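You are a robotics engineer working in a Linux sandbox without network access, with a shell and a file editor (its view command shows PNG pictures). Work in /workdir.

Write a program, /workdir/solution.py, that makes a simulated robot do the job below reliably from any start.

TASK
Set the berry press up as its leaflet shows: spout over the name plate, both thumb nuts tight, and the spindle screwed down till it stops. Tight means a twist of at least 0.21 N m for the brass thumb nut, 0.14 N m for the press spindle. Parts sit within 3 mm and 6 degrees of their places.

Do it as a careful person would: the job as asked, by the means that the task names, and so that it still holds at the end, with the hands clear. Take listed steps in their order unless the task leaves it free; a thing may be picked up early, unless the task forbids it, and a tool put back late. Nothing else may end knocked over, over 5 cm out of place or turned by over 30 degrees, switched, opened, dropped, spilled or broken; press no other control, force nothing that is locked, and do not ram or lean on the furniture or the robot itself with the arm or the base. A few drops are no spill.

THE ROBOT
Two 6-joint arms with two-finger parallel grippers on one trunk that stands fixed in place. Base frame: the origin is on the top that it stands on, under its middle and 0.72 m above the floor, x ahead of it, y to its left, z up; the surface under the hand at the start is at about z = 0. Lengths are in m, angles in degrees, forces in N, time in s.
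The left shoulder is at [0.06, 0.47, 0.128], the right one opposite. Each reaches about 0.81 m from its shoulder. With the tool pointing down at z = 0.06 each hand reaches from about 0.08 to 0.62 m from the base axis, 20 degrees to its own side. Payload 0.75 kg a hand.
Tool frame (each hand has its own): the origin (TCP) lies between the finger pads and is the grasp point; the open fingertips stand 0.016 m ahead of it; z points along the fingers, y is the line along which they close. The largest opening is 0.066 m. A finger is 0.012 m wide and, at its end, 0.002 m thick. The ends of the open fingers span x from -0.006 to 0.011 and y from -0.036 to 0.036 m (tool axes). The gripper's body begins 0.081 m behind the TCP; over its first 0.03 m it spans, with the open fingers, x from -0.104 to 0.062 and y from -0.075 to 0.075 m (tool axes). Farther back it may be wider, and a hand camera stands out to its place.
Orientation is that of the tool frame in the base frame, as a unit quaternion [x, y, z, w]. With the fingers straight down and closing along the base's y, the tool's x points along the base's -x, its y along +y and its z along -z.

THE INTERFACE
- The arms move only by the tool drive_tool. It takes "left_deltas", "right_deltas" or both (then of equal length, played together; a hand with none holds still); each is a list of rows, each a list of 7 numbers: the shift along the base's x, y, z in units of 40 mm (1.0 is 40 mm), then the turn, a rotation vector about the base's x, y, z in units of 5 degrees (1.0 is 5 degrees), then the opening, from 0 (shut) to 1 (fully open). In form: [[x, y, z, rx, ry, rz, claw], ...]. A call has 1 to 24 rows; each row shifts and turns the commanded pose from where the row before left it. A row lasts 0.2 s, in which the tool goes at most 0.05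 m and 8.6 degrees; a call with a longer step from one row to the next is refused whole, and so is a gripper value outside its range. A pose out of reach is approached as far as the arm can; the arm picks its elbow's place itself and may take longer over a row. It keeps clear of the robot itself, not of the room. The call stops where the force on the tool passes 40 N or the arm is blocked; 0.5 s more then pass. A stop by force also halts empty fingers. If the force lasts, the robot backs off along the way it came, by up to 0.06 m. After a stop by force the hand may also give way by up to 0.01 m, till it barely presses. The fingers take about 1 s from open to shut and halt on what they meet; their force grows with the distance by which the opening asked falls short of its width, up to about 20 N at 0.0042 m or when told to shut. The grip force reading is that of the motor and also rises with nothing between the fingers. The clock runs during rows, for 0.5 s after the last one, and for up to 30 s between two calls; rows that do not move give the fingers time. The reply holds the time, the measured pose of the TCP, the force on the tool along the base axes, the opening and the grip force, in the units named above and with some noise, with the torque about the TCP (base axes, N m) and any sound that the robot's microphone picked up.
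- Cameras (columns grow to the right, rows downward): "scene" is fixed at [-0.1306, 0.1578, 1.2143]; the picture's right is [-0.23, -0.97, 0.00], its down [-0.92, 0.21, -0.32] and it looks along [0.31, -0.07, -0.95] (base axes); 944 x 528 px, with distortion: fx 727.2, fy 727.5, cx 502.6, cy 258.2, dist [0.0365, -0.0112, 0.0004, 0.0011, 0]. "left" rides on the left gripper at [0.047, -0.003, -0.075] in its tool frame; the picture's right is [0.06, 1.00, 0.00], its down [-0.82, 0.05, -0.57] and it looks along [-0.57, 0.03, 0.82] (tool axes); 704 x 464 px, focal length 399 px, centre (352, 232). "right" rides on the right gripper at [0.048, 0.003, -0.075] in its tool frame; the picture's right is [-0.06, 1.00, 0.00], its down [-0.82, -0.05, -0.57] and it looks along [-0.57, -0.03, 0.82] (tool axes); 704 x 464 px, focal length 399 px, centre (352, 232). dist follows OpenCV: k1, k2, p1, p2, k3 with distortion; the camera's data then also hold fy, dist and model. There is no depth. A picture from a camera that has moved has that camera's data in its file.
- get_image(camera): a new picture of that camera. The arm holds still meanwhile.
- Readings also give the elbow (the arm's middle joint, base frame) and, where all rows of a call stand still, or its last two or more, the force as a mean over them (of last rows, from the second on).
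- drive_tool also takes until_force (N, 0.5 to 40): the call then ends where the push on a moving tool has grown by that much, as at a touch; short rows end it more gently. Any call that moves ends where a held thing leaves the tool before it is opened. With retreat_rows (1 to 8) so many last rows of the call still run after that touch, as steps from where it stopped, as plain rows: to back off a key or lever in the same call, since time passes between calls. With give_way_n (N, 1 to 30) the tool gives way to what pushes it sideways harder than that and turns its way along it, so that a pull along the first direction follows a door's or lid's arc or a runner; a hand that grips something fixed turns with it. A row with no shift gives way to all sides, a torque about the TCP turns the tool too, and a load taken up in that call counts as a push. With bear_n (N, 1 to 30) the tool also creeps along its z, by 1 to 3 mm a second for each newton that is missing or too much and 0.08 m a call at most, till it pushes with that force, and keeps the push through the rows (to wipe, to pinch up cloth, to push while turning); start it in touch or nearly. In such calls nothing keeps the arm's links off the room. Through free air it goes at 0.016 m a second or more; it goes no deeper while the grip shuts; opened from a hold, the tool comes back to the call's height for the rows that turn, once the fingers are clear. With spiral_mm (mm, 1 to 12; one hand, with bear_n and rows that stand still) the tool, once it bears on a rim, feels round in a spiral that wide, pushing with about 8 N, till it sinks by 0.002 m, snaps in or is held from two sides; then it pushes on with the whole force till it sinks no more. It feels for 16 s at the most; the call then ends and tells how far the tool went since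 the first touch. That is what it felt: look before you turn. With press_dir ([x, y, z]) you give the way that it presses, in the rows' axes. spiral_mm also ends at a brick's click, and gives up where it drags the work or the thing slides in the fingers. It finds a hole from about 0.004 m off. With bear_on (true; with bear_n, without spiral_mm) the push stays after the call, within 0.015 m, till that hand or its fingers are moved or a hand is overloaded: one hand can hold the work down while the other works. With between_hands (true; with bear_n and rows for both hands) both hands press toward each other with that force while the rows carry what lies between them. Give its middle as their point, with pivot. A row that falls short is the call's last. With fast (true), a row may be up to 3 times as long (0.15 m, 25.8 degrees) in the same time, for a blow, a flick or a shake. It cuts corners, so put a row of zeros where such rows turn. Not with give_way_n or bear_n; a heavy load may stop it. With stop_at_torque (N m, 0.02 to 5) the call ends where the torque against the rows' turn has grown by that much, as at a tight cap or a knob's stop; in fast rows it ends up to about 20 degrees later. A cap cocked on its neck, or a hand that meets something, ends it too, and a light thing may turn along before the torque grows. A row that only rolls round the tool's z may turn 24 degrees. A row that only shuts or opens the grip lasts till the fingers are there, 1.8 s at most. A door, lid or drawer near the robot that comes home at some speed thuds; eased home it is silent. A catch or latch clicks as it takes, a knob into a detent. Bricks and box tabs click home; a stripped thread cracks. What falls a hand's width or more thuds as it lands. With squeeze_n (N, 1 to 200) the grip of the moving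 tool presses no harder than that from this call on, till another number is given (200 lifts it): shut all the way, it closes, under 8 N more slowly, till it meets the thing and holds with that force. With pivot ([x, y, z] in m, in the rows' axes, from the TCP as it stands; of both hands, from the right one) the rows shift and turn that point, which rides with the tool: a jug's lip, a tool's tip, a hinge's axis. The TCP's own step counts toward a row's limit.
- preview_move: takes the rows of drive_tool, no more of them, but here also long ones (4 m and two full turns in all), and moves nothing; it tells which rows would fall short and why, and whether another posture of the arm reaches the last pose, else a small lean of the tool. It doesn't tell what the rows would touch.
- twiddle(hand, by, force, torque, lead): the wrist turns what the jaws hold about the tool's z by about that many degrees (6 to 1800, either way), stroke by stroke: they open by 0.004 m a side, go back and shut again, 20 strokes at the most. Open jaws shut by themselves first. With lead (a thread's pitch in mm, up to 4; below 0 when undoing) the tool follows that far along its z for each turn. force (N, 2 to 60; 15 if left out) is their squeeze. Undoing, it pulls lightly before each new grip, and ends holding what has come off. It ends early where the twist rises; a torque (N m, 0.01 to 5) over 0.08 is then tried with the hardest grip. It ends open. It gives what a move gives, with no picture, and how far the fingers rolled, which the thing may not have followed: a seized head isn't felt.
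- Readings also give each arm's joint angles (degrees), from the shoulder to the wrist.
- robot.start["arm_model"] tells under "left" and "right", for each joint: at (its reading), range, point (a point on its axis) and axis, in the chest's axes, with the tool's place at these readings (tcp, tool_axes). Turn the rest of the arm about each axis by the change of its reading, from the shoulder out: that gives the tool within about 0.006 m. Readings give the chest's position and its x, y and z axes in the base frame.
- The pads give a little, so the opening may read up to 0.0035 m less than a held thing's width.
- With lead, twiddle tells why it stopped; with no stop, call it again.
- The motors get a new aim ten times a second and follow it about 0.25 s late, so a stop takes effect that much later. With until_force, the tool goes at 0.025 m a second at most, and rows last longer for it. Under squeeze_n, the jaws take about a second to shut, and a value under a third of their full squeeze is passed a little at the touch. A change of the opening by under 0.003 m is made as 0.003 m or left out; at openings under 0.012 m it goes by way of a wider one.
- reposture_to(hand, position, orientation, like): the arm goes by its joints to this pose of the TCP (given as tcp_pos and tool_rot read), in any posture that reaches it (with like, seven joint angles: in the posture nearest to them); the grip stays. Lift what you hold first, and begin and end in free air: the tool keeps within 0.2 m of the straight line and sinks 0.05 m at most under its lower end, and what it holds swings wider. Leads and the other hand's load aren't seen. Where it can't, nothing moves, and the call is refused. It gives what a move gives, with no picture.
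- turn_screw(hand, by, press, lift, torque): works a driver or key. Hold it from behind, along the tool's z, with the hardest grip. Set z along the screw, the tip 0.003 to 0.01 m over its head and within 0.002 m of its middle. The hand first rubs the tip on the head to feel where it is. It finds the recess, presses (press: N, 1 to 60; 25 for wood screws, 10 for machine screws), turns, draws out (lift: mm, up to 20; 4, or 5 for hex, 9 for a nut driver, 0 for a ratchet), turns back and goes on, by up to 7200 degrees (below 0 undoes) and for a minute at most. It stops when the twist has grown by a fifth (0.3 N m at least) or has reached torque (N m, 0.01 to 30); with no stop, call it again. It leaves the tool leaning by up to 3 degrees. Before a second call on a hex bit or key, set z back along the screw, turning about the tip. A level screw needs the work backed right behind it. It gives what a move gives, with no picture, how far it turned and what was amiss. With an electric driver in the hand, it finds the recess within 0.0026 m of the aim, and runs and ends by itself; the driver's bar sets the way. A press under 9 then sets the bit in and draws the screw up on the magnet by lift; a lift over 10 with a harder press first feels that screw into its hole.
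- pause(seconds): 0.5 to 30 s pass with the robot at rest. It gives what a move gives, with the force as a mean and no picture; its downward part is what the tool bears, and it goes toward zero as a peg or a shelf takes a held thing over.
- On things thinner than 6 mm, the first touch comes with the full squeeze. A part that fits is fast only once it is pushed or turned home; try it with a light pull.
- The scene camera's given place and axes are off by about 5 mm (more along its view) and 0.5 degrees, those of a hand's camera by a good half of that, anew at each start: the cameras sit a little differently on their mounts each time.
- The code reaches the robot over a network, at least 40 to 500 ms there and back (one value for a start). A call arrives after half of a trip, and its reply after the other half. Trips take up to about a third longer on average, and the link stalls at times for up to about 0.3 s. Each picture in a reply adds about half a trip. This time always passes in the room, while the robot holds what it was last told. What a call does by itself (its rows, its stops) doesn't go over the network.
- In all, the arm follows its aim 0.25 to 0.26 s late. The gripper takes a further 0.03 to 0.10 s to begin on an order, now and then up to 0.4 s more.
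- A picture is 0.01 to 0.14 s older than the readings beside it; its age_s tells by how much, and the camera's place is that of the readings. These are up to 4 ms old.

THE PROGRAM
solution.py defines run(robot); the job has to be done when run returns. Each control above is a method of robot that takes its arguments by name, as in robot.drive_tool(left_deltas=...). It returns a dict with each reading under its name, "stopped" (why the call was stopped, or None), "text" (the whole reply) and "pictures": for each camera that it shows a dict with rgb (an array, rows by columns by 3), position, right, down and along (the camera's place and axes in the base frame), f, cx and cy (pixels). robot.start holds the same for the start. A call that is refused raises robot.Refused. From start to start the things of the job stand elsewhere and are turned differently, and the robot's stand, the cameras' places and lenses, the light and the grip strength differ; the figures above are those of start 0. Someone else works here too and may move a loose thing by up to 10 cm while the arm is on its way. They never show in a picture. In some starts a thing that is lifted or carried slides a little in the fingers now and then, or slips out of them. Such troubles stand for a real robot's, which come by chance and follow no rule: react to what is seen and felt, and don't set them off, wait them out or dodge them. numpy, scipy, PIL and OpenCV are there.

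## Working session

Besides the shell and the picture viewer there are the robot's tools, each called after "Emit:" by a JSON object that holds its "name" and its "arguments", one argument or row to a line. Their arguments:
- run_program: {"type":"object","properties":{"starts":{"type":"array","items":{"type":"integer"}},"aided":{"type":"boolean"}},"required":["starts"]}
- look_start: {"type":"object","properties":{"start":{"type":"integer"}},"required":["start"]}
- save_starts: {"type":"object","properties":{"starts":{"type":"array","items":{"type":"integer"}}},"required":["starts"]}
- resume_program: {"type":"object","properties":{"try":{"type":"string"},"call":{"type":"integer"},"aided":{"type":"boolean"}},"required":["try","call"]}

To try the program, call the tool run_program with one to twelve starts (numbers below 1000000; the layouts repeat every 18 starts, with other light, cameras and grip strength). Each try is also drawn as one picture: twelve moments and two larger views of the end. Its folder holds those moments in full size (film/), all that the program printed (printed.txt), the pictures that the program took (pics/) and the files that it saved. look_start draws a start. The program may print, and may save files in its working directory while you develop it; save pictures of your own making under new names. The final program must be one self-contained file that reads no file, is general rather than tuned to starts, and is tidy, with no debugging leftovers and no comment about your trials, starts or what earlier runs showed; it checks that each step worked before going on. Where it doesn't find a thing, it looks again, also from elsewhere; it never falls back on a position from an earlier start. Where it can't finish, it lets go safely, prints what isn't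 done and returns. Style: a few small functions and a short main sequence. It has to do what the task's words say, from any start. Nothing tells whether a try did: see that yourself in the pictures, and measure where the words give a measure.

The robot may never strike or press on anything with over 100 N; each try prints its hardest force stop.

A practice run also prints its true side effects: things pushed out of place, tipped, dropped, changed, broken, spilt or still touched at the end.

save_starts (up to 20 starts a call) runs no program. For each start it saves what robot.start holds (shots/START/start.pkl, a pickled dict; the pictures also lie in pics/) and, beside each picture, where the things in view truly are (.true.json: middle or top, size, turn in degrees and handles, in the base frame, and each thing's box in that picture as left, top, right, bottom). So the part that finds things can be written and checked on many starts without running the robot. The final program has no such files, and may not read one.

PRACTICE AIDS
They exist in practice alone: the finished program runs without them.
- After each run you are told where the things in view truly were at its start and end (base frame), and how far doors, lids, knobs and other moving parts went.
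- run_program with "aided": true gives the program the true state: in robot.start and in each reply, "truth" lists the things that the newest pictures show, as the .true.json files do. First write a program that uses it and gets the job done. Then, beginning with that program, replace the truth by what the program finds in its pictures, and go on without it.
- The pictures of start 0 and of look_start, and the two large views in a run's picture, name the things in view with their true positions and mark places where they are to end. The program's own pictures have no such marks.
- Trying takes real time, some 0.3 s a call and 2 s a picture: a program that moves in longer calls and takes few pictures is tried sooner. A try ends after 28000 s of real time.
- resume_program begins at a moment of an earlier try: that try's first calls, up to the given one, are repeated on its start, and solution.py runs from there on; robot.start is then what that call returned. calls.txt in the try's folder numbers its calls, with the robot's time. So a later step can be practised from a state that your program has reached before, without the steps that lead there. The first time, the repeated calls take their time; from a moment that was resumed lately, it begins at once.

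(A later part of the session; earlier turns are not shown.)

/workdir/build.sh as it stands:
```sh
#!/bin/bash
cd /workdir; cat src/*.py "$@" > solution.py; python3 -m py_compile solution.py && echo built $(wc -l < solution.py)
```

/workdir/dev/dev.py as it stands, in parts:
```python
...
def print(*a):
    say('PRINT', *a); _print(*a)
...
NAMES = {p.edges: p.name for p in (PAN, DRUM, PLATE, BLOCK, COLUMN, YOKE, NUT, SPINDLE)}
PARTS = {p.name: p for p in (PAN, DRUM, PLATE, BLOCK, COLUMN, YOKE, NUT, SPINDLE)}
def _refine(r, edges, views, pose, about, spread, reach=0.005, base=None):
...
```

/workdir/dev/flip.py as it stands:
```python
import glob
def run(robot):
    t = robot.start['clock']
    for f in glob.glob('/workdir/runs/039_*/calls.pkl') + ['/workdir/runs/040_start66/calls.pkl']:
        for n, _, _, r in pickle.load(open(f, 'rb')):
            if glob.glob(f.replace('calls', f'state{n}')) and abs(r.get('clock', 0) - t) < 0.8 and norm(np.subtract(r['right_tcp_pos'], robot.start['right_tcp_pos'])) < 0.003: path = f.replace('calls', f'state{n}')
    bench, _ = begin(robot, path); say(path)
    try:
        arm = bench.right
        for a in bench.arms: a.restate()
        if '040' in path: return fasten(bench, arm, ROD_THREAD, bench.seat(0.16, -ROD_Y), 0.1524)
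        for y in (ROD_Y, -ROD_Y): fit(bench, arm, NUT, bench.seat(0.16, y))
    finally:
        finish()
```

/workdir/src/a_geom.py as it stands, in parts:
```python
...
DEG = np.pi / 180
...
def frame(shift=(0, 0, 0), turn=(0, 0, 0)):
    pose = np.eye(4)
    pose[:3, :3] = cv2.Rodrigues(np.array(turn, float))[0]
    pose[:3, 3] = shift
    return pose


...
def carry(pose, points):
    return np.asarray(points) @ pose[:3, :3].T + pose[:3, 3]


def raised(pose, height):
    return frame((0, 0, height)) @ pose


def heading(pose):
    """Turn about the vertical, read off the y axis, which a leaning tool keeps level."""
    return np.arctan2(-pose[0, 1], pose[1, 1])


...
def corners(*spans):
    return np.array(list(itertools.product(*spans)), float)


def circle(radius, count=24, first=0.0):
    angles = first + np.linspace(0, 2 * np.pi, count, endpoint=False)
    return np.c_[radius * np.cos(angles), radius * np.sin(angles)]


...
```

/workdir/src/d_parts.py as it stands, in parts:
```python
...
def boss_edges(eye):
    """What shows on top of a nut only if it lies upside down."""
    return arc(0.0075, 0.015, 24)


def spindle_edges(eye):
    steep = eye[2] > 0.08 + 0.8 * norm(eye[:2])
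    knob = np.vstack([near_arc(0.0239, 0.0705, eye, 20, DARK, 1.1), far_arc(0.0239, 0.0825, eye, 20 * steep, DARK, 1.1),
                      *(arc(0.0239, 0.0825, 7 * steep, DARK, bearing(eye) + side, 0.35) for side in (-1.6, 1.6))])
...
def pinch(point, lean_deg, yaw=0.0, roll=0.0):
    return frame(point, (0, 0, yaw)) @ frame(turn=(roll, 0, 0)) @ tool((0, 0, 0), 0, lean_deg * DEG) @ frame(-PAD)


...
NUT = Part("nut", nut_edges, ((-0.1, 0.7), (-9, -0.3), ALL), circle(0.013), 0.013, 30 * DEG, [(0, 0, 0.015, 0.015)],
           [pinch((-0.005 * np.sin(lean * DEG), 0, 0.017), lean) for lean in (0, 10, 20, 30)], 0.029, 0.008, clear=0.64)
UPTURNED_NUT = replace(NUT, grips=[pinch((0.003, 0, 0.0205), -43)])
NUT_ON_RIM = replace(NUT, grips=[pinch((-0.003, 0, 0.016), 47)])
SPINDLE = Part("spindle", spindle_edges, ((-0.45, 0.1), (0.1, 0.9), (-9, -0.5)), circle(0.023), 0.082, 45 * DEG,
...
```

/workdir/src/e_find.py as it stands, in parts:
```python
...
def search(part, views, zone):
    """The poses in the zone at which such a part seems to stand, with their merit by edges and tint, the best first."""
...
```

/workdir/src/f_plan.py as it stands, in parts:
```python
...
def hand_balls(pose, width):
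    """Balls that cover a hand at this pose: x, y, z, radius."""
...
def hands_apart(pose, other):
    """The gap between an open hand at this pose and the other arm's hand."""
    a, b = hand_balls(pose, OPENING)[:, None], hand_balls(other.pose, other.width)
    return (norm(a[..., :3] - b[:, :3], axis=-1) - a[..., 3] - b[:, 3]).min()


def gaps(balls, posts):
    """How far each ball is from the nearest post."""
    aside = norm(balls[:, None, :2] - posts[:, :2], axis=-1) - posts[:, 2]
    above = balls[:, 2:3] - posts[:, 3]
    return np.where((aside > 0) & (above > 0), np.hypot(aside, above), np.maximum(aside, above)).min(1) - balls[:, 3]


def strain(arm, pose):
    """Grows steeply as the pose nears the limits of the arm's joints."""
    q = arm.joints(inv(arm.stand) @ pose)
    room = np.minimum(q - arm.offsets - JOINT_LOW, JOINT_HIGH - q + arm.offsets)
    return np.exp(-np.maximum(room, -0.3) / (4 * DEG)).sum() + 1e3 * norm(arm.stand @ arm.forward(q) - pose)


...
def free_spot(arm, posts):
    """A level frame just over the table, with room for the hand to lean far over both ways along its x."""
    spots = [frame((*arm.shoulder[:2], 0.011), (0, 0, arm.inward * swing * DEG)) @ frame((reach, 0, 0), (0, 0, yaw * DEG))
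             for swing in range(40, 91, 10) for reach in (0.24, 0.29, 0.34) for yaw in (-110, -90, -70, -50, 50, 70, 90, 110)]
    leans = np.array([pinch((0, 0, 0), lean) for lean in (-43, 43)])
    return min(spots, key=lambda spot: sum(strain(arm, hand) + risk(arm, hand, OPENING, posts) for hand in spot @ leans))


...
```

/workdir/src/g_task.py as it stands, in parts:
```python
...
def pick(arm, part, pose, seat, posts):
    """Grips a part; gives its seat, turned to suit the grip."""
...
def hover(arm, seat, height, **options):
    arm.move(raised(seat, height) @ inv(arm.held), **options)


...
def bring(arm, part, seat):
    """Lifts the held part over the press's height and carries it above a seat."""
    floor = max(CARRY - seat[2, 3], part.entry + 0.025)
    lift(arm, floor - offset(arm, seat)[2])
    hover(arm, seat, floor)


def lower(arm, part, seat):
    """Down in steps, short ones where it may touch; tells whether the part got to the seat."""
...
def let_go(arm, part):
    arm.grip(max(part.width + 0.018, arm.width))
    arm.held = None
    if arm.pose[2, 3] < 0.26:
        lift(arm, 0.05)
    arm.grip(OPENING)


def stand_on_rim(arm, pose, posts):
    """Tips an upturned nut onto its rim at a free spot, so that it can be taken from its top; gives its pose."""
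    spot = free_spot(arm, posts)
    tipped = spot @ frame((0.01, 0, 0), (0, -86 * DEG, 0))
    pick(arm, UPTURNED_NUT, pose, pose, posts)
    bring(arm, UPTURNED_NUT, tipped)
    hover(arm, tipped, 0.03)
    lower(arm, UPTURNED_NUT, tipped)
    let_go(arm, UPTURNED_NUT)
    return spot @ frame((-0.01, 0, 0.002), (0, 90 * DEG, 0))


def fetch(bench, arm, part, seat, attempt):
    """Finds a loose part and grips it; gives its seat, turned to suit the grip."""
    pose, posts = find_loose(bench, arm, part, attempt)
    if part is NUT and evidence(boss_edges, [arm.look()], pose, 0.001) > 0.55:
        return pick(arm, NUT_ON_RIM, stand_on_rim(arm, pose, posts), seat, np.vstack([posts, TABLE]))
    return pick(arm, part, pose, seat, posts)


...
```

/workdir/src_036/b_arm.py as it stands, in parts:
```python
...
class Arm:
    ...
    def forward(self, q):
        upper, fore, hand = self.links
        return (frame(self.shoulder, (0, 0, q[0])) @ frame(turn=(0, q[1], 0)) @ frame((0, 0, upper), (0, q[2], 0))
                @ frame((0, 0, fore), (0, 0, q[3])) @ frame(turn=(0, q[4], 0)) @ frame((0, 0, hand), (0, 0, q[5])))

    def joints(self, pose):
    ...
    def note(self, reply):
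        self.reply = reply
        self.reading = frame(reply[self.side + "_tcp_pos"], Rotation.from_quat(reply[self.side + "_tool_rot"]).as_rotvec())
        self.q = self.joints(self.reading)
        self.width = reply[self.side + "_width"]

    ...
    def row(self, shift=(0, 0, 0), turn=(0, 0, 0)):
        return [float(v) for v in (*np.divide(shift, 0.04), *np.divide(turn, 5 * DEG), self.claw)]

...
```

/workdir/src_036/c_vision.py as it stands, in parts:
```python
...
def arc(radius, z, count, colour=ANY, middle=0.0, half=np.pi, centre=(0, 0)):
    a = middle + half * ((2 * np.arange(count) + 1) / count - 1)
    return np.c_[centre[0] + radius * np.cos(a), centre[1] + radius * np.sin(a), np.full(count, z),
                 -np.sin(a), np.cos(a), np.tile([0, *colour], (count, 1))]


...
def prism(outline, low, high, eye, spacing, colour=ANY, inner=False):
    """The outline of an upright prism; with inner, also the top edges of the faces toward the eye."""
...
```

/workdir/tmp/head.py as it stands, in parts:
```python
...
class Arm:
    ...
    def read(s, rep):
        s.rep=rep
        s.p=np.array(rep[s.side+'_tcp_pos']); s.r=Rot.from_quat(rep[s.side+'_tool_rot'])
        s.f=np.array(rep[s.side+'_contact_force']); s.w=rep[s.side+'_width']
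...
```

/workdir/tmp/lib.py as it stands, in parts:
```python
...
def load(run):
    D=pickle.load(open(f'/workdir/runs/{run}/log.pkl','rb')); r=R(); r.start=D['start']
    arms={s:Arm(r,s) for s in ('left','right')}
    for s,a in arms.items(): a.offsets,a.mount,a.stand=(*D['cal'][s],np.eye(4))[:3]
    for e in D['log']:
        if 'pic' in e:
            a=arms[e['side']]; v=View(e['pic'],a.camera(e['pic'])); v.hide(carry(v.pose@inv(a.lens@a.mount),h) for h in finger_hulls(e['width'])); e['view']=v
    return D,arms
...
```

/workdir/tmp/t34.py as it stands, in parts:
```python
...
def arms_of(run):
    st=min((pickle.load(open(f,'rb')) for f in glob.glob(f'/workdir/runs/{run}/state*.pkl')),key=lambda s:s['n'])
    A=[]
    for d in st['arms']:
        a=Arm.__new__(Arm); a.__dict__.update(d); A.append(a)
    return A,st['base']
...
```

View /workdir/runs/047_start20/film.png

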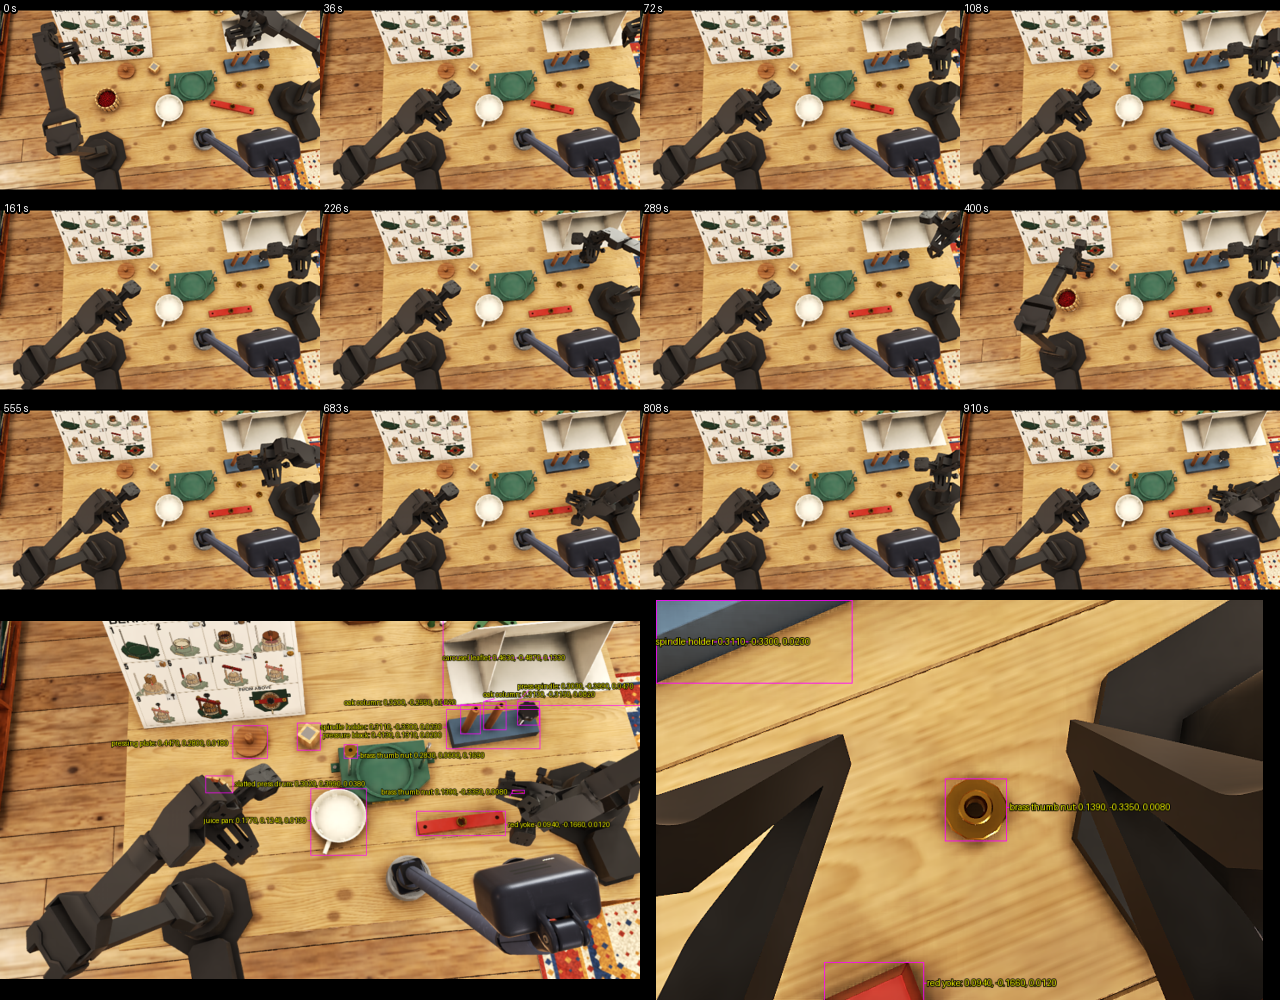

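```bash
cd /workdir && python3 - <<'E'
import pickle,glob,numpy as np
C=pickle.load(open('runs/047_start20/calls.pkl','rb'))
for n,name,kw,r in C:
    if n in (434,490): print(n,r['text'][-420:].replace('\n',' | '))
for f in sorted(glob.glob('runs/0[34]*/calls.pkl')):
    C=pickle.load(open(f,'rb')); o=[]
    for s in ('left','right'):
        q=[(r[s+'_joint angles'][3],r[s+'_joint angles'][1],r[s+'_tcp_pos'][2],n) for n,_,_,r in C if s+'_joint angles' in r]
        o.append(max(q))
    if max(o)[0]>138: print(f,o)
E
```

```text
434 3.8, -1.0, 0.0, 147.2, -34.0, 68.3, -25.5] | right_elbow: [0.0468, -0.417, 0.4292] | right hand out of reach, approached as far as the arm can: row 2 (row 2: the arm would meet the robot's body; short by 0.022 m and 1.0 degrees) | right joints allow a turn about the tool's z of: [0.0, 0.0] | chest position: [0.0, 0.0, 0.1282] | chest axes: [[1.0, 0.0, 0.0], [0.0, 1.0, 0.0], [0.0, 0.0, 1.0]] | stops so far: 1, the hardest at 40 N
490 3.8, -0.8, 0.0, 147.1, -33.5, 68.7, -24.8] | right_elbow: [0.047, -0.4161, 0.4292] | right hand out of reach, approached as far as the arm can: row 2 (row 2: the arm would meet the robot's body; short by 0.021 m and 1.0 degrees) | right joints allow a turn about the tool's z of: [0.0, 0.0] | chest position: [0.0, 0.0, 0.1282] | chest axes: [[1.0, 0.0, 0.0], [0.0, 1.0, 0.0], [0.0, 0.0, 1.0]] | stops so far: 1, the hardest at 40 N
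runs/031_start1/calls.pkl [(148.3, -25.4, 0.0708, 147), (133.1, -43.7, 0.2262, 37)]
runs/031_start12/calls.pkl [(148.0, -24.8, 0.0677, 134), (134.1, -46.7, 0.2279, 37)]
runs/031_start14/calls.pkl [(147.8, -24.4, 0.069, 116), (149.7, -6.2, 0.0194, 596)]
runs/031_start3/calls.pkl [(152.6, -32.8, 0.0708, 116), (135.7, -49.9, 0.2254, 39)]
runs/032_start1/calls.pkl [(148.3, -25.4, 0.0707, 131), (147.0, -10.1, 0.0172, 478)]
runs/032_start12/calls.pkl [(151.6, -30.4, 0.0677, 167), (135.7, 4.2, 0.0218, 625)]
runs/032_start3/calls.pkl [(152.4, -33.0, 0.0718, 147), (147.5, -25.5, 0.1273, 437)]
runs/032_start8/calls.pkl [(147.7, -24.5, 0.0701, 213), (152.3, -33.9, 0.1261, 496)]
runs/033_start20/calls.pkl [(143.3, -18.8, 0.0666, 118), (153.5, -15.8, 0.0251, 600)]
runs/033_start22/calls.pkl [(143.0, -18.9, 0.071, 174), (154.6, -15.9, 0.0182, 650)]
runs/033_start23/calls.pkl [(150.3, -28.1, 0.0696, 116), (155.3, -14.0, 0.0292, 565)]
runs/033_start24/calls.pkl [(154.8, -36.0, 0.0697, 117), (147.5, -25.2, 0.1254, 465)]
runs/033_start25/calls.pkl [(148.0, -25.1, 0.0716, 114), (145.5, -19.0, 0.1108, 937)]
runs/033_start32/calls.pkl [(147.6, -24.6, 0.07, 114), (150.6, -6.9, 0.0194, 633)]
runs/034_start105/calls.pkl [(137.3, -55.1, 0.2265, 20), (138.4, -59.8, 0.2269, 37)]
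runs/034_start106/calls.pkl [(134.1, -46.2, 0.2266, 20), (138.6, -59.3, 0.2253, 37)]
runs/035_start27/calls.pkl [(147.2, -23.8, 0.0692, 119), (154.8, -18.8, 0.0187, 536)]
runs/035_start40/calls.pkl [(142.4, -18.3, 0.0703, 118), (154.7, -16.0, 0.0181, 564)]
runs/036_start28/calls.pkl [(154.7, -35.8, 0.0705, 123), (152.6, -12.4, 0.0286, 610)]
runs/036_start29/calls.pkl [(145.2, -21.7, 0.0699, 119), (156.3, -20.1, 0.0176, 531)]
runs/036_start31/calls.pkl [(149.1, -26.6, 0.0689, 119), (148.7, -5.4, 0.0176, 539)]
runs/036_start33/calls.pkl [(146.7, -23.4, 0.0679, 119), (151.0, -15.3, 0.019, 680)]
runs/036_start34/calls.pkl [(144.9, -21.0, 0.068, 121), (148.5, -27.7, 0.1234, 397)]
runs/036_start35/calls.pkl [(152.9, -32.4, 0.0678, 120), (147.7, -26.5, 0.1204, 405)]
runs/036_start42/calls.pkl [(154.7, -35.4, 0.068, 119), (145.7, -8.8, 0.0176, 467)]
runs/036_start43/calls.pkl [(147.6, -25.1, 0.0728, 120), (154.8, -15.6, 0.0161, 532)]
runs/038_start0/calls.pkl [(152.8, -32.5, 0.0681, 123), (153.7, -18.3, 0.0232, 495)]
runs/038_start14/calls.pkl [(147.5, -24.3, 0.069, 119), (149.7, -6.0, 0.0193, 555)]
runs/039_start1/calls.pkl [(152.8, -33.1, 0.0718, 294), (147.1, -10.5, 0.0184, 84)]
runs/039_start12/calls.pkl [(152.2, -31.0, 0.0672, 295), (136.7, 3.4, 0.0218, 58)]
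runs/039_start15/calls.pkl [(145.5, -22.0, 0.0693, 291), (148.8, -12.0, 0.0188, 86)]
runs/039_start20/calls.pkl [(143.9, -19.6, 0.067, 285), (155.6, -19.8, 0.0157, 60)]
runs/039_start3/calls.pkl [(152.7, -32.8, 0.0703, 303), (138.6, -17.1, 0.0834, 145)]
runs/039_start8/calls.pkl [(147.0, -24.4, 0.0727, 282), (141.2, -20.9, 0.0805, 128)]
runs/040_start54/calls.pkl [(152.8, -33.2, 0.0699, 120), (135.8, -51.3, 0.2271, 37)]
runs/040_start55/calls.pkl [(151.8, -30.9, 0.0711, 122), (146.9, -11.4, 0.0224, 474)]
runs/040_start56/calls.pkl [(143.2, -18.7, 0.0668, 119), (153.6, -16.1, 0.0247, 562)]
runs/040_start57/calls.pkl [(152.9, -32.8, 0.0698, 150), (147.6, -25.2, 0.1247, 420)]
runs/040_start58/calls.pkl [(143.0, -18.8, 0.0702, 119), (154.6, -16.5, 0.0197, 542)]
runs/040_start59/calls.pkl [(152.7, -32.0, 0.0692, 161), (147.7, -11.8, 0.0189, 705)]
runs/040_start60/calls.pkl [(154.7, -35.5, 0.069, 124), (145.8, -23.4, 0.1238, 400)]
runs/040_start61/calls.pkl [(152.2, -32.1, 0.0725, 140), (154.1, -15.4, 0.018, 604)]
runs/040_start62/calls.pkl [(147.6, -24.8, 0.0716, 118), (151.9, -33.1, 0.1261, 421)]
runs/040_start63/calls.pkl [(147.3, -24.4, 0.071, 119), (154.6, -19.8, 0.0225, 536)]
runs/040_start66/calls.pkl [(152.0, -30.6, 0.067, 127), (137.3, 2.8, 0.0233, 548)]
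runs/040_start68/calls.pkl [(147.8, -25.3, 0.0712, 119), (140.8, -5.7, 0.0231, 555)]
runs/047_start20/calls.pkl [(104.8, -18.4, 0.2664, 396), (151.2, -51.0, 0.1108, 559)]
runs/048_start3/calls.pkl [(109.3, -23.8, 0.2739, 374), (146.4, -8.0, 0.0221, 350)]
```

```bash
cd /workdir && cat tmp/t34.py; cat > tmp/t53.py <<'E'
__name__='x'
exec(open('/workdir/tmp/t34.py').read())
import glob,re
for f in sorted(glob.glob('/workdir/runs/0[34]*/calls.pkl')):
    run=f.split('/')[-2]
    if run[:3] in ('030','031','034','037'): continue
    try: A,B=arms_of(run)
    except Exception as e: continue
    C=pickle.load(open(f,'rb')); o=[]; best={}
    for n,name,kw,r in C:
        if name!='drive_tool': continue
        s=[k.split('_')[0] for k in kw if 'deltas' in k][0]; a=A[s=='right']; a.note(r)
        b=hand_balls(a.reading,a.width); g=gaps(b,np.array([(*a.shoulder[:2],0.0,0.16)])).min()
        if 'out of reach' in r['text']:
            o.append((n,s[0],round(g*1e3),re.search(r'\(row[^:]*: ([^)]*)\)',r['text']).group(1)[:60]))
        elif g<best.get(s,(9,))[0]: best[s]=(round(g,3),n)
    print(run,list(best.values()),len(o),o[:3])
E
python3 tmp/t53.py 2>&1 | sed 's/np.float64//g' | cut -c1-330
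```

```text
exec(open('/workdir/tmp/lib.py').read())
np.set_printoptions(precision=1)
def arms_of(run):
    st=min((pickle.load(open(f,'rb')) for f in glob.glob(f'/workdir/runs/{run}/state*.pkl')),key=lambda s:s['n'])
    A=[]
    for d in st['arms']:
        a=Arm.__new__(Arm); a.__dict__.update(d); A.append(a)
    return A,st['base']
def raw(A,v):
    return min((a.camera(v.picture) for a in A),key=lambda c:norm(c-v.pose))
if __name__=='__main__':
  for run in sys.argv[2:]:
    A,base=arms_of(run)
    for e in log(run):
        if e['tag']!='gauge' or e['part'] not in sys.argv[1]: continue
        V=views_of(e); t=e['pose'][:3,3]; out=[]
        for v in V:
            c=raw(A,v); d=carry(inv(v.pose),t)-carry(inv(c),t); out.append(str(d[:2]*1e3))
        print(run[-7:],e['n'],e['part'],mm(inv(base)@e['pose'])[:5],*out)
032_start1 [((0.096), 122), ((0.095), 469)] 0 []
032_start12 [((0.068), 141), ((0.154), 37)] 0 []
032_start3 [((0.07), 139), ((0.15), 705)] 0 []
032_start8 [((0.11), 205), ((0.121), 623)] 0 []
033_start20 [((0.136), 110), ((0.038), 589)] 6 [(299, 'l', 324, "the arm would meet the robot's body; short by 0.004 m and 1."), (300, 'l', 324, "the arm would meet the robot's body; short by 0.016 m and 4."), (301, 'l', 325, "the arm would meet the robot's body; short by 0.014 m and 3.")]
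033_start22 [((0.132), 167), ((0.087), 642)] 0 []
033_start23 [((0.078), 108), ((0.078), 554)] 2 [(561, 'r', 106, "the arm would meet the robot's body; short by 0.01 m and 0.0"), (562, 'r', 106, "the arm would meet the robot's body; short by 0.011 m and 1.")]
033_start24 [((0.058), 107), ((0.116), 623)] 0 []
033_start25 [((0.112), 107), ((0.135), 37)] 0 []
033_start32 [((0.117), 106), ((0.126), 624)] 0 []
035_start27 [((0.126), 111), ((0.059), 526)] 0 []
035_start40 [((0.125), 20), ((0.084), 556)] 0 []
036_start28 [((0.061), 115), ((0.071), 598)] 3 [(606, 'r', 101, "the arm would meet the robot's body; short by 0.014 m and 0."), (607, 'r', 101, "the arm would meet the robot's body; short by 0.01 m and 0.0"), (608, 'r', 99, "the arm would meet the robot's body; short by 0.005 m and 0.")]
036_start29 [((0.117), 111), ((0.055), 523)] 1 [(433, 'r', 234, "the arm can't take that pose from this posture; short by 0.0")]
036_start31 [((0.099), 111), ((0.113), 464)] 0 []
036_start33 [((0.123), 111), ((0.055), 672)] 1 [(717, 'l', 419, "the arm would meet the robot's body; short by 0.007 m and 2.")]
036_start34 [((0.134), 113), ((0.114), 37)] 0 []
036_start35 [((0.058), 111), ((0.124), 672)] 0 []
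036_start42 [((0.058), 111), ((0.118), 459)] 0 []
036_start43 [((0.112), 112), ((0.091), 524)] 0 []
038_start0 [((0.064), 115), ((0.081), 487)] 0 []
038_start14 [((0.117), 111), ((0.126), 546)] 0 []
039_start1 [((0.061), 286), ((0.096), 77)] 0 []
039_start12 [((0.064), 287), ((0.156), 37)] 0 []
039_start15 [((0.124), 284), ((0.082), 131)] 0 []
039_start20 [((0.138), 278), ((0.038), 50)] 4 [(233, 'l', 321, "the arm would meet the robot's body; short by 0.005 m and 1."), (234, 'l', 321, "the arm would meet the robot's body; short by 0.016 m and 4."), (235, 'l', 323, "the arm would meet the robot's body; short by 0.013 m and 3.")]
039_start3 [((0.071), 295), ((0.14), 39)] 0 []
039_start8 [((0.111), 275), ((0.121), 147)] 0 []
040_start54 [((0.063), 112), ((0.135), 37)] 0 []
040_start55 [((0.097), 114), ((0.097), 464)] 0 []
040_start56 [((0.135), 111), ((0.039), 552)] 5 [(251, 'l', 325, "the arm would meet the robot's body; short by 0.016 m and 4."), (252, 'l', 325, "the arm would meet the robot's body; short by 0.014 m and 3."), (559, 'r', 91, "the arm would meet the robot's body; short by 0.006 m and 0.")]
040_start57 [((0.071), 142), ((0.134), 37)] 0 []
040_start58 [((0.13), 111), ((0.082), 534)] 0 []
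040_start59 [((0.069), 153), ((0.077), 697)] 1 [(972, 'l', 443, "the arm can't take that pose from this posture; short by 0.0")]
040_start60 [((0.057), 114), ((0.115), 543)] 0 []
040_start61 [((0.096), 132), ((0.09), 596)] 0 []
040_start62 [((0.109), 111), ((0.121), 552)] 0 []
040_start63 [((0.125), 112), ((0.061), 528)] 0 []
040_start66 [((0.071), 115), ((0.152), 37)] 0 []
040_start68 [((0.116), 112), ((0.127), 757)] 0 []
046_start1 [((0.193), 576), ((0.219), 567)] 0 []
047_start20 [((0.1), 563), ((0.207), 347)] 21 [(325, 'r', 38, "the arm would meet the robot's body; short by 0.01 m and 0.0"), (333, 'r', 111, "the arm would meet the robot's body; short by 0.019 m and 1."), (334, 'r', 111, "the arm would meet the robot's body; short by 0.021 m and 1.")]
048_start3 [((0.145), 341), ((0.219), 479)] 0 []
```

```bash
cd /workdir && cat > tmp/t54.py <<'E'
__name__='x'
exec(open('/workdir/tmp/t34.py').read())
import re
for run,lo,hi in (('033_start23',559,565),('036_start28',604,610),('040_start56',557,562),('040_start56',248,255),('036_start33',716,718),('047_start20',431,434),('047_start20',325,325),('036_start29',433,433),('040_start59',972,972)):
    A,B=arms_of(run); print(run)
    for n,name,kw,r in pickle.load(open(f'/workdir/runs/{run}/calls.pkl','rb')):
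        if name!='drive_tool' or not lo<=n<=hi: continue
        s=[k.split('_')[0] for k in kw if 'deltas' in k][0]; a=A[s=='right']; a.note(r); o=A[s!='right']; o.note(r)
        b=hand_balls(a.reading,a.width); d=norm(b[:,:2]-a.shoulder[:2],axis=1)-b[:,3]
        m=re.search(r'short by ([^)]*)\)',r['text'])
        print(' ',n,s[0],a.reading[:3,3]*1e3,'yaw',round(heading(a.reading)/DEG),'w',round(a.width*1e3),'q',a.q/DEG,[(round(d[i]*1e3),round(b[i,2]*1e3)) for i in np.argsort(d)[:3]],'apart',round(hands_apart(a.reading,o)*1e3),m.group(1)[:7] if m else '')
E
python3 tmp/t54.py | cut -c1-220
```

```text
033_start23
  559 r [ 176.1 -301.6   57.2] yaw 116 w 47 q [  25.7   -8.6  140.8   38.6   54.4 -115.7] [(106, 141), (127, 110), (131, 230)] apart 541 
  560 r [ 177.9 -302.5   43. ] yaw 114 w 47 q [  25.5   -6.4  142.6   41.    50.2 -117.7] [(106, 127), (127, 96), (129, 216)] apart 548 
  561 r [ 177.3 -301.5   28.9] yaw 115 w 47 q [  25.4   -2.9  143.9   44.4   46.9 -122.8] [(106, 112), (127, 81), (128, 201)] apart 554 0.01 m 
  562 r [ 177.3 -301.4   28.4] yaw 114 w 47 q [  25.2   -2.7  144.    44.7   46.8 -123.1] [(106, 111), (127, 81), (128, 200)] apart 554 0.011 m
  563 r [ 175.5 -300.4   28.6] yaw 115 w 47 q [  25.5   -2.8  144.1   45.    47.  -123.7] [(105, 111), (126, 81), (128, 200)] apart 554 
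  564 r [ 175.1 -299.    29.2] yaw 116 w 47 q [  25.6   -2.7  144.1   45.6   47.1 -125. ] [(105, 111), (127, 81), (128, 200)] apart 554 
  565 r [ 175.3 -299.    29.2] yaw 116 w 29 q [  25.7   -2.8  144.1   45.5   47.  -125. ] [(106, 111), (128, 200), (135, 81)] apart 554 
036_start28
  604 r [ 127.8 -295.6   36.7] yaw 140 w 47 q [  39.3   -2.2  139.9   33.6   56.1 -122.8] [(102, 126), (116, 93), (137, 70)] apart 544 
  605 r [ 126.1 -292.3   37.6] yaw 140 w 47 q [  40.    -2.5  140.1   34.5   55.7 -122.4] [(102, 126), (118, 94), (139, 71)] apart 541 
  606 r [ 124.2 -293.6   27.5] yaw 140 w 47 q [  40.2   -0.6  141.1   35.5   53.3 -124. ] [(101, 116), (116, 84), (137, 61)] apart 546 0.014 m
  607 r [ 124.  -293.7   27. ] yaw 140 w 47 q [  40.2   -0.4  141.1   35.6   53.3 -124.4] [(101, 116), (116, 83), (137, 60)] apart 547 0.01 m 
  608 r [ 122.9 -295.9   26.8] yaw 142 w 47 q [  39.9   -0.3  141.2   35.3   53.8 -126. ] [(99, 115), (114, 83), (134, 60)] apart 550 0.005 m
  609 r [ 121.  -296.4   29.3] yaw 144 w 47 q [  40.    -1.1  141.3   35.2   54.5 -127.8] [(97, 116), (112, 85), (133, 62)] apart 552 
  610 r [ 121.1 -296.    28.6] yaw 144 w 28 q [  40.2   -1.1  141.4   35.2   54.1 -127.9] [(98, 116), (121, 84), (141, 203)] apart 552 
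040_start56
  557 r [ 176.5 -344.    61.7] yaw -42 w 47 q [ 71.1 -11.6 138.4 -23.1  61.9 126.3] [(92, 151), (103, 118), (122, 94)] apart 515 
  558 r [ 175.4 -343.7   45.4] yaw -41 w 47 q [ 71.5  -8.6 140.2 -24.2  57.8 127.3] [(91, 135), (103, 102), (122, 78)] apart 520 
  559 r [ 173.2 -342.9   26.9] yaw -41 w 47 q [ 71.8  -5.  141.9 -25.2  52.6 129.7] [(91, 117), (102, 84), (121, 60)] apart 527 0.006 m
  560 r [ 173.1 -343.4   25.7] yaw -41 w 47 q [ 71.8  -4.8 142.1 -25.3  52.3 129.9] [(90, 116), (102, 83), (120, 58)] apart 528 0.005 m
  561 r [ 173.7 -342.2   25.5] yaw -40 w 47 q [ 71.8  -4.8 142.2 -25.6  51.9 130.3] [(91, 115), (103, 82), (121, 58)] apart 528 0.003 m
  562 r [ 174.3 -341.9   24.7] yaw -41 w 47 q [ 71.7  -4.9 142.4 -25.9  51.3 130.7] [(91, 114), (103, 81), (122, 57)] apart 529 
040_start56
  248 l [200.8 482.3 332.9] yaw 2 w 66 q [  4.8 -20.9  87.9   0.2 120.4   2.9] [(76, 426), (120, 442), (121, 487)] apart 631 
  250 l [-53.8 138.7 242.4] yaw -101 w 66 q [-109.    11.8   75.4   -0.1   96.1   -7.5] [(279, 333), (317, 442), (320, 397)] apart 340 
  251 l [-53.7 138.1 242.2] yaw -102 w 66 q [-109.    11.9   75.4    0.    96.1   -7.4] [(280, 333), (318, 442), (320, 397)] apart 340 0.016 m
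  252 l [-54.1 137.4 241.6] yaw -102 w 66 q [-109.    12.    75.3    0.    96.    -7.5] [(280, 332), (318, 441), (321, 396)] apart 339 0.014 m
  253 l [-58.3 139.4 240.6] yaw -102 w 66 q [-109.6   11.9   75.6   -0.2   95.8   -7.3] [(280, 331), (318, 440), (320, 395)] apart 344 
  254 l [-75.3 147.  239.9] yaw -104 w 66 q [-112.7   11.8   76.    -0.2   95.6   -8.3] [(279, 331), (317, 440), (320, 395)] apart 360 
036_start33
  717 l [ 25.9   9.8 281.5] yaw -42 w 66 q [-104.9   24.5   55.3   25.3   90.2  -60.1] [(369, 372), (377, 460), (381, 340)] apart 99 0.007 m
047_start20
  431 r [ 127.7 -317.7   43.2] yaw 152 w 47 q [104.1   7.6 135.8 -33.   70.8 -26.6] [(108, 114), (109, 88), (122, 69)] apart 518 0.006 m
  432 r [ 128.5 -315.7   37.9] yaw 152 w 47 q [104.    9.  135.9 -33.7  69.5 -26.1] [(110, 109), (111, 83), (124, 64)] apart 519 
  433 r [ 128.2 -314.4   33.6] yaw 153 w 47 q [103.8   9.8 136.  -33.9  68.3 -25.6] [(111, 105), (112, 78), (125, 59)] apart 520 0.021 m
  434 r [ 128.5 -314.7   32.5] yaw 153 w 47 q [103.8  10.3 136.  -34.   68.3 -25.6] [(111, 104), (112, 77), (125, 58)] apart 521 0.022 m
047_start20
  325 r [ 112.4 -379.2  111.3] yaw 64 w 66 q [ 66.2 -39.6 139.8  -3.3  78.7   2.5] [(26, 198), (55, 311), (61, 266)] apart 546 0.01 m 
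036_start29
  433 r [ 225.4 -133.1  121.4] yaw 34 w 38 q [ 79.3   2.7 122.4 -61.   35.   92. ] [(215, 261), (244, 230), (261, 189)] apart 129 0.0 m a
040_start59
  972 l [271.7  14.4 208.8] yaw 49 w 65 q [ -65.9   42.3   37.2    2.1  100.1 -114.7] [(426, 306), (430, 270), (446, 326)] apart 215 0.0 m a
```

```bash
cd /workdir && cat > tmp/t55.py <<'E'
__name__='x'
exec(open('/workdir/tmp/t34.py').read())
import re
out=[]
for f in sorted(glob.glob('/workdir/runs/0[34]*/calls.pkl')):
    run=f.split('/')[-2]
    if run[:3] in ('030','031','034','037'): continue
    try: A,B=arms_of(run)
    except Exception as e: continue
    best={}
    for n,name,kw,r in pickle.load(open(f,'rb')):
        if name!='drive_tool': continue
        s=[k.split('_')[0] for k in kw if 'deltas' in k][0]; a=A[s=='right']; a.note(r)
        if a.reading[2,3]>.09: continue
        b=hand_balls(a.reading,a.width); G=gaps(b,np.array([(*a.shoulder[:2],0.1,0.12)])); g=G.min(); i=G.argmin()
        k=(s,'out of reach' in r['text'])
        if g<best.get(k,(9,))[0]: best[k]=(g,run,n,s[0],k[1],i,round(norm(b[i,:2]-a.shoulder[:2])*1e3),round(b[i,2]*1e3),round(norm(a.reading[:2,3]-a.shoulder[:2])*1e3),round(a.q[2]/DEG),round(a.q[1]/DEG),round(a.q[5]/DEG))
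    out+=best.values()
for o in sorted(out)[:45]: print('%.0f'%(o[0]*1e3),*o[1:])
E
python3 tmp/t55.py | cut -c1-220
```

```text
-12 039_start20 59 r False 12 118 104 167 144 -9 4
-10 033_start20 600 r False 11 116 115 170 142 -5 130
-10 040_start56 560 r True 11 116 116 169 142 -5 130
-9 040_start56 562 r False 11 117 114 171 142 -5 131
-9 033_start20 596 r True 11 117 115 171 142 -5 130
-3 036_start28 609 r False 5 123 116 184 141 -1 -128
-1 036_start28 608 r True 5 125 115 185 141 0 -126
-0 047_start20 428 r False 4 126 98 165 135 5 -28
0 040_start60 124 l False 12 123 140 182 144 -24 -43
1 033_start24 117 l False 12 122 141 182 144 -25 -42
1 036_start42 119 l False 12 123 140 182 144 -24 -43
3 036_start28 123 l False 12 126 141 189 143 -25 -38
5 033_start23 563 r False 5 131 111 205 144 -3 -124
6 033_start23 562 r True 5 132 111 205 144 -3 -123
8 036_start29 532 r False 11 134 120 185 145 -11 64
8 047_start20 431 r True 5 134 114 167 136 8 -27
12 040_start59 161 l False 12 137 140 199 141 -21 -38
13 038_start0 122 l False 12 136 143 186 142 -22 -52
13 040_start57 150 l False 12 137 142 198 142 -22 37
13 040_start54 120 l False 12 136 144 186 142 -22 -52
13 039_start3 303 l False 12 137 143 198 141 -22 35
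14 032_start12 167 l False 12 139 141 205 140 -19 10
14 040_start61 140 l False 12 137 144 207 141 -21 1
15 039_start1 294 l False 12 139 142 195 142 -22 50
15 039_start12 295 l False 12 140 140 196 141 -20 45
15 032_start3 147 l False 12 138 144 199 141 -22 35
15 036_start33 681 r False 12 145 113 190 139 -6 -18
15 040_start63 537 r False 11 141 126 187 143 -10 61
15 035_start27 535 r False 11 141 119 188 144 -9 61
15 040_start66 124 l False 12 140 140 195 141 -19 44
16 036_start35 120 l False 12 140 141 189 142 -21 -56
18 040_start55 121 l False 12 141 144 212 140 -20 3
22 040_start58 545 r False 11 148 122 211 143 -8 85
23 035_start40 563 r False 11 149 111 211 143 -5 87
24 033_start22 651 r False 11 150 117 212 143 -6 84
25 039_start15 139 r False 12 124 170 171 136 -19 -8
26 038_start0 498 r False 12 156 107 213 142 -9 -39
28 033_start23 116 l False 12 154 141 214 139 -17 -42
28 036_start31 119 l False 12 154 142 221 138 -16 -16
30 040_start59 707 r False 12 160 124 208 135 -4 -2
30 036_start43 533 r False 5 156 115 216 143 -6 -77
30 040_start61 605 r False 5 156 117 218 143 -6 -79
38 040_start68 119 l False 12 163 144 232 136 -14 0
38 036_start43 121 l False 12 162 148 232 136 -15 5
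39 033_start25 116 l False 12 163 147 233 136 -15 4
```

```bash
cd /workdir && python3 - <<'E'
import re
def sub(f,a,b):
    s=open(f).read(); assert s.count(a)==1,(f,a); open(f,'w').write(s.replace(a,b))
sub('src/d_parts.py','''    return arc(0.0075, 0.015, 24)
''','''    return arc(0.0075, 0.015, 24)


def upturned_nut_edges(eye):
    return np.r_[prism(circle(0.015, 12, 15 * DEG), 0.0008, 0.0096, eye, 0.0027), arc(0.0043, 0.015, 16), boss_edges(eye)]
''')
sub('src/d_parts.py','''UPTURNED_NUT = replace(NUT, grips=[pinch((0.003, 0, 0.0205), -43)])
''','''UPTURNED_NUT = replace(NUT, edges=upturned_nut_edges, grips=[raised(grip, -0.0025) for grip in NUT.grips])
NUT_TO_TIP = replace(UPTURNED_NUT, grips=[pinch((0.003, 0, 0.0145), -43)])
''')
sub('src/f_plan.py','''    """A level frame just over the table, with room for the hand to lean far over both ways along its x."""
    spots = [frame((*arm.shoulder[:2], 0.011),''','''    """A frame on the table with room for the hand to lean far over both ways along its x."""
    spots = [frame((*arm.shoulder[:2], 0),''')
sub('src/f_plan.py','''for reach in (0.24, 0.29, 0.34)''','''for reach in (0.26, 0.3, 0.34)''')
sub('src/f_plan.py','''pinch((0, 0, 0), lean) for lean in (-43, 43)''','''pinch((0, 0, 0.012), lean) for lean in (-43, 43)''')
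sub('src/f_plan.py','''    """Grows steeply as the pose nears the limits of the arm's joints."""
''','''    """Grows steeply as the joints near their limits or the ends of the fingers' rail near the shoulder."""
''')
sub('src/f_plan.py','''    return np.exp(-np.maximum(room, -0.3) / (4 * DEG)).sum() + 1e3 * norm(arm.stand @ arm.forward(q) - pose)
''','''    rail = norm(carry(pose, corners([0], (-0.075, 0.075), [-0.098])) - arm.shoulder, axis=1) - 0.12
    return np.exp(-np.maximum(np.r_[room / (4 * DEG), rail / 0.008], -4.3)).sum() + 1e3 * norm(arm.stand @ arm.forward(q) - pose)
''')
s=open('src/g_task.py').read()
a=s.index('def stand_on_rim'); b=s.index('def fetch')
s=s[:a]+'''def stand_held(arm, part, goal):
    """Stands the held part on the table."""
    bring(arm, part, goal)
    hover(arm, goal, 0.03)
    lower(arm, part, goal)
    let_go(arm, part)


def stand_on_rim(arm, pose, posts):
    """Moves an upturned nut to a free spot and tips it onto its rim, to be taken from its top; gives its pose."""
    spot = free_spot(arm, posts)
    pose = pick(arm, UPTURNED_NUT, raised(pose, -pose[2, 3]), spot, posts)
    stand_held(arm, UPTURNED_NUT, pose)
    pick(arm, NUT_TO_TIP, pose, pose, posts)
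    stand_held(arm, NUT_TO_TIP, spot @ frame((0.005, 0, 0.011), (0, -86 * DEG, 0)))
    return spot @ frame((-0.01, 0, 0.013), (0, 90 * DEG, 0))


'''+s[b:]
open('src/g_task.py','w').write(s)
E
./build.sh dev/dev.py dev/flip.py
```

```text
built 1380
```

Emit:
{"name": "resume_program", "arguments": {
  "try": "039_start20",
  "call": 312,
  "aided": true
}}

```text
start 20: the program crashed; ended at 522 s after 18 calls; force stops 0; side effects: none; picture: runs/049_start20/film.png
truly, at the start (base frame, m): juice pan middle [0.177, 0.124, 0.013], turned -126.0 degrees; slatted press drum middle [0.301, 0.391, 0.038], turned -73.0 degrees; pressing plate middle [0.444, 0.274, 0.018], turned -105.0 degrees; pressure block middle [0.413, 0.131, 0.02], turned -51.0 degrees; red yoke middle [0.113, -0.181, 0.012], turned -118.0 degrees; oak column middle [0.32, -0.255, 0.082], turned -97.0 degrees; oak column middle [0.313, -0.315, 0.082], turned -97.0 degrees; press spindle middle [0.303, -0.399, 0.047], turned -97.0 degrees; brass thumb nut middle [0.214, -0.256, 0.008], turned -72.0 degrees; brass thumb nut middle [0.174, -0.354, 0.008], turned -91.0 degrees; spindle holder middle [0.311, -0.33, 0.023], turned -97.0 degrees; press leaflet middle [0.615, 0.313, 0.133], turned -100.0 degrees; carousel leaflet middle [0.463, -0.487, 0.133], turned 80.0 degrees
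truly, at the end (base frame, m): juice pan middle [0.177, 0.124, 0.013], turned -126.0 degrees; slatted press drum middle [0.302, 0.399, 0.038], turned -78.0 degrees; pressing plate middle [0.447, 0.28, 0.018], turned -105.0 degrees; pressure block middle [0.413, 0.131, 0.02], turned -51.0 degrees; red yoke middle [0.094, -0.166, 0.012], turned -98.0 degrees; oak column middle [0.32, -0.255, 0.082], turned -84.0 degrees; oak column middle [0.313, -0.315, 0.082], turned -97.0 degrees; press spindle middle [0.303, -0.399, 0.047], turned -95.0 degrees; brass thumb nut middle [0.214, -0.256, 0.008], turned -72.0 degrees; brass thumb nut middle [0.139, -0.335, 0.008], turned -138.0 degrees; spindle holder middle [0.311, -0.33, 0.023], turned -97.0 degrees; carousel leaflet middle [0.463, -0.487, 0.133], turned 80.0 degrees
Traceback (most recent call last):
  File "solution.py", line 1378, in run
    for y in (ROD_Y, -ROD_Y): fit(bench, arm, NUT, bench.seat(0.16, y))
                              ~~~^^^^^^^^^^^^^^^^^^^^^^^^^^^^^^^^^^^^^^
  File "solution.py", line 1308, in g
    r = f(*a, **k); show(r, *a, **k); return r
  File "solution.py", line 1164, in fit
    seat = fetch(bench, arm, part, seat, attempt) if pose is None else pick(arm, part, pose, seat, bench.posts())
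           ~~~~~^^^^^^^^^^^^^^^^^^^^^^^^^^^^^^^^^
  File "solution.py", line 1154, in fetch
    return pick(arm, NUT_ON_RIM, stand_on_rim(arm, pose, posts), seat, np.vstack([posts, TABLE]))
                                 ~~~~~~~~~~~~^^^^^^^^^^^^^^^^^^
  File "solution.py", line 1308, in g
    r = f(*a, **k); show(r, *a, **k); return r
  File "solution.py", line 1143, in stand_on_rim
    pose = pick(arm, UPTURNED_NUT, raised(pose, -pose[2, 3]), spot, posts)
  File "solution.py", line 1308, in g
    r = f(*a, **k); show(r, *a, **k); return r
  File "solution.py", line 1044, in pick
    pose = reach_round(arm, part, pose, grip, UPRIGHT)
  File "solution.py", line 1022, in reach_round
    pose, clear = locate(part.edges, [arm.look()], around(pose, 0.003, 0.003), spread)
                  ~~~~~~^^^^^^^^^^^^^^^^^^^^^^^^^^^^^^^^^^^^^^^^^^^^^^^^^^^^^^^^^^^^^^
  File "solution.py", line 1308, in g
    r = f(*a, **k); show(r, *a, **k); return r
                    ~~~~^^^^^^^^^^^^
  File "solution.py", line 1318, in _locate
    if spread is UPRIGHT or spread is ON_THREAD: keep('pre', NAMES[edges], views, r[0]); say('pre-grasp', mm(inv(guesses[0]) @ r[0]), round(r[1], 2))
                                                             ~~~~~^^^^^^^
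KeyError: <function upturned_nut_edges at 0x7f04ce6e0f40>
```

Emit:
{"name": "resume_program", "arguments": {
  "try": "039_start1",
  "call": 319,
  "aided": true
}}

```text
start 1: the program crashed; ended at 642 s after 19 calls; force stops 0; side effects: none; picture: runs/050_start1/film.png
truly, at the start (base frame, m): juice pan middle [0.144, 0.212, 0.013], turned -98.0 degrees; slatted press drum middle [0.252, 0.371, 0.038], turned -83.0 degrees; pressing plate middle [0.357, 0.347, 0.018], turned -117.0 degrees; pressure block middle [0.385, 0.245, 0.02], turned -47.0 degrees; red yoke middle [0.182, -0.282, 0.012], turned -66.0 degrees; oak column middle [0.406, -0.228, 0.082], turned -91.0 degrees; oak column middle [0.404, -0.288, 0.082], turned -91.0 degrees; press spindle middle [0.403, -0.373, 0.047], turned -91.0 degrees; brass thumb nut middle [0.393, -0.126, 0.008], turned -78.0 degrees; brass thumb nut middle [0.309, -0.164, 0.008], turned -92.0 degrees; spindle holder middle [0.404, -0.303, 0.023], turned -91.0 degrees; carousel leaflet middle [0.586, -0.371, 0.133], turned 97.0 degrees
truly, at the end (base frame, m): juice pan middle [0.144, 0.212, 0.013], turned -98.0 degrees; slatted press drum middle [0.232, 0.474, 0.038], turned -93.0 degrees; pressing plate middle [0.358, 0.349, 0.018], turned -119.0 degrees; pressure block middle [0.385, 0.261, 0.021], turned -84.0 degrees; red yoke middle [0.182, -0.282, 0.012], turned -66.0 degrees; oak column middle [0.405, -0.23, 0.082], turned -91.0 degrees; oak column middle [0.404, -0.29, 0.082], turned -90.0 degrees; press spindle middle [0.401, -0.374, 0.047], turned -93.0 degrees; brass thumb nut middle [0.393, -0.128, 0.008], turned -78.0 degrees; brass thumb nut middle [0.424, -0.164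, 0.008], turned -78.0 degrees; spindle holder middle [0.403, -0.305, 0.023], turned -91.0 degrees; carousel leaflet middle [0.586, -0.371, 0.133], turned 97.0 degrees; sheep turntable middle [0.737, -0.131, 0.084], turned 97.0 degrees; green cross middle [0.756, -0.29, 0.006], turned 142.0 degrees
Traceback (most recent call last):
  File "solution.py", line 1378, in run
    for y in (ROD_Y, -ROD_Y): fit(bench, arm, NUT, bench.seat(0.16, y))
                              ~~~^^^^^^^^^^^^^^^^^^^^^^^^^^^^^^^^^^^^^^
  File "solution.py", line 1308, in g
    r = f(*a, **k); show(r, *a, **k); return r
  File "solution.py", line 1164, in fit
    seat = fetch(bench, arm, part, seat, attempt) if pose is None else pick(arm, part, pose, seat, bench.posts())
           ~~~~~^^^^^^^^^^^^^^^^^^^^^^^^^^^^^^^^^
  File "solution.py", line 1154, in fetch
    return pick(arm, NUT_ON_RIM, stand_on_rim(arm, pose, posts), seat, np.vstack([posts, TABLE]))
                                 ~~~~~~~~~~~~^^^^^^^^^^^^^^^^^^
  File "solution.py", line 1308, in g
    r = f(*a, **k); show(r, *a, **k); return r
  File "solution.py", line 1143, in stand_on_rim
    pose = pick(arm, UPTURNED_NUT, raised(pose, -pose[2, 3]), spot, posts)
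  File "solution.py", line 1308, in g
    r = f(*a, **k); show(r, *a, **k); return r
  File "solution.py", line 1044, in pick
    pose = reach_round(arm, part, pose, grip, UPRIGHT)
  File "solution.py", line 1022, in reach_round
    pose, clear = locate(part.edges, [arm.look()], around(pose, 0.003, 0.003), spread)
                  ~~~~~~^^^^^^^^^^^^^^^^^^^^^^^^^^^^^^^^^^^^^^^^^^^^^^^^^^^^^^^^^^^^^^
  File "solution.py", line 1308, in g
    r = f(*a, **k); show(r, *a, **k); return r
                    ~~~~^^^^^^^^^^^^
  File "solution.py", line 1318, in _locate
    if spread is UPRIGHT or spread is ON_THREAD: keep('pre', NAMES[edges], views, r[0]); say('pre-grasp', mm(inv(guesses[0]) @ r[0]), round(r[1], 2))
                                                             ~~~~~^^^^^^^
KeyError: <function upturned_nut_edges at 0x7fadf9ce0f40>
```

```bash
cd /workdir && sed -i "s/^PARTS = {p.name: p for p in (PAN/NAMES[upturned_nut_edges] = 'nut'\nPARTS = {p.name: p for p in (PAN/" dev/dev.py && ./build.sh dev/dev.py dev/flip.py
```

```text
built 1381
```

Emit:
{"name": "resume_program", "arguments": {
  "try": "039_start20",
  "call": 312,
  "aided": true
}}

```text
start 20: the program ran to its end; ended at 769 s after 188 calls; force stops 0; side effects: none; picture: runs/051_start20/film.png
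truly, at the start (base frame, m): juice pan middle [0.177, 0.124, 0.013], turned -126.0 degrees; slatted press drum middle [0.301, 0.391, 0.038], turned -73.0 degrees; pressing plate middle [0.444, 0.274, 0.018], turned -105.0 degrees; pressure block middle [0.413, 0.131, 0.02], turned -51.0 degrees; red yoke middle [0.113, -0.181, 0.012], turned -118.0 degrees; oak column middle [0.32, -0.255, 0.082], turned -97.0 degrees; oak column middle [0.313, -0.315, 0.082], turned -97.0 degrees; press spindle middle [0.303, -0.399, 0.047], turned -97.0 degrees; brass thumb nut middle [0.214, -0.256, 0.008], turned -72.0 degrees; brass thumb nut middle [0.174, -0.354, 0.008], turned -91.0 degrees; spindle holder middle [0.311, -0.33, 0.023], turned -97.0 degrees; press leaflet middle [0.615, 0.313, 0.133], turned -100.0 degrees; carousel leaflet middle [0.463, -0.487, 0.133], turned 80.0 degrees
truly, at the end (base frame, m): juice pan middle [0.177, 0.124, 0.013], turned -126.0 degrees; slatted press drum middle [0.302, 0.399, 0.038], turned -78.0 degrees; pressing plate middle [0.447, 0.28, 0.018], turned -105.0 degrees; pressure block middle [0.413, 0.131, 0.02], turned -51.0 degrees; red yoke middle [0.094, -0.166, 0.012], turned -98.0 degrees; oak column middle [0.32, -0.255, 0.082], turned -84.0 degrees; oak column middle [0.313, -0.315, 0.082], turned -97.0 degrees; press spindle middle [0.303, -0.399, 0.047], turned -95.0 degrees; brass thumb nut middle [0.253, -0.113, 0.169], turned -84.0 degrees; brass thumb nut middle [0.283, 0.06, 0.169], turned -9.0 degrees; spindle holder middle [0.311, -0.33, 0.023], turned -97.0 degrees
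```

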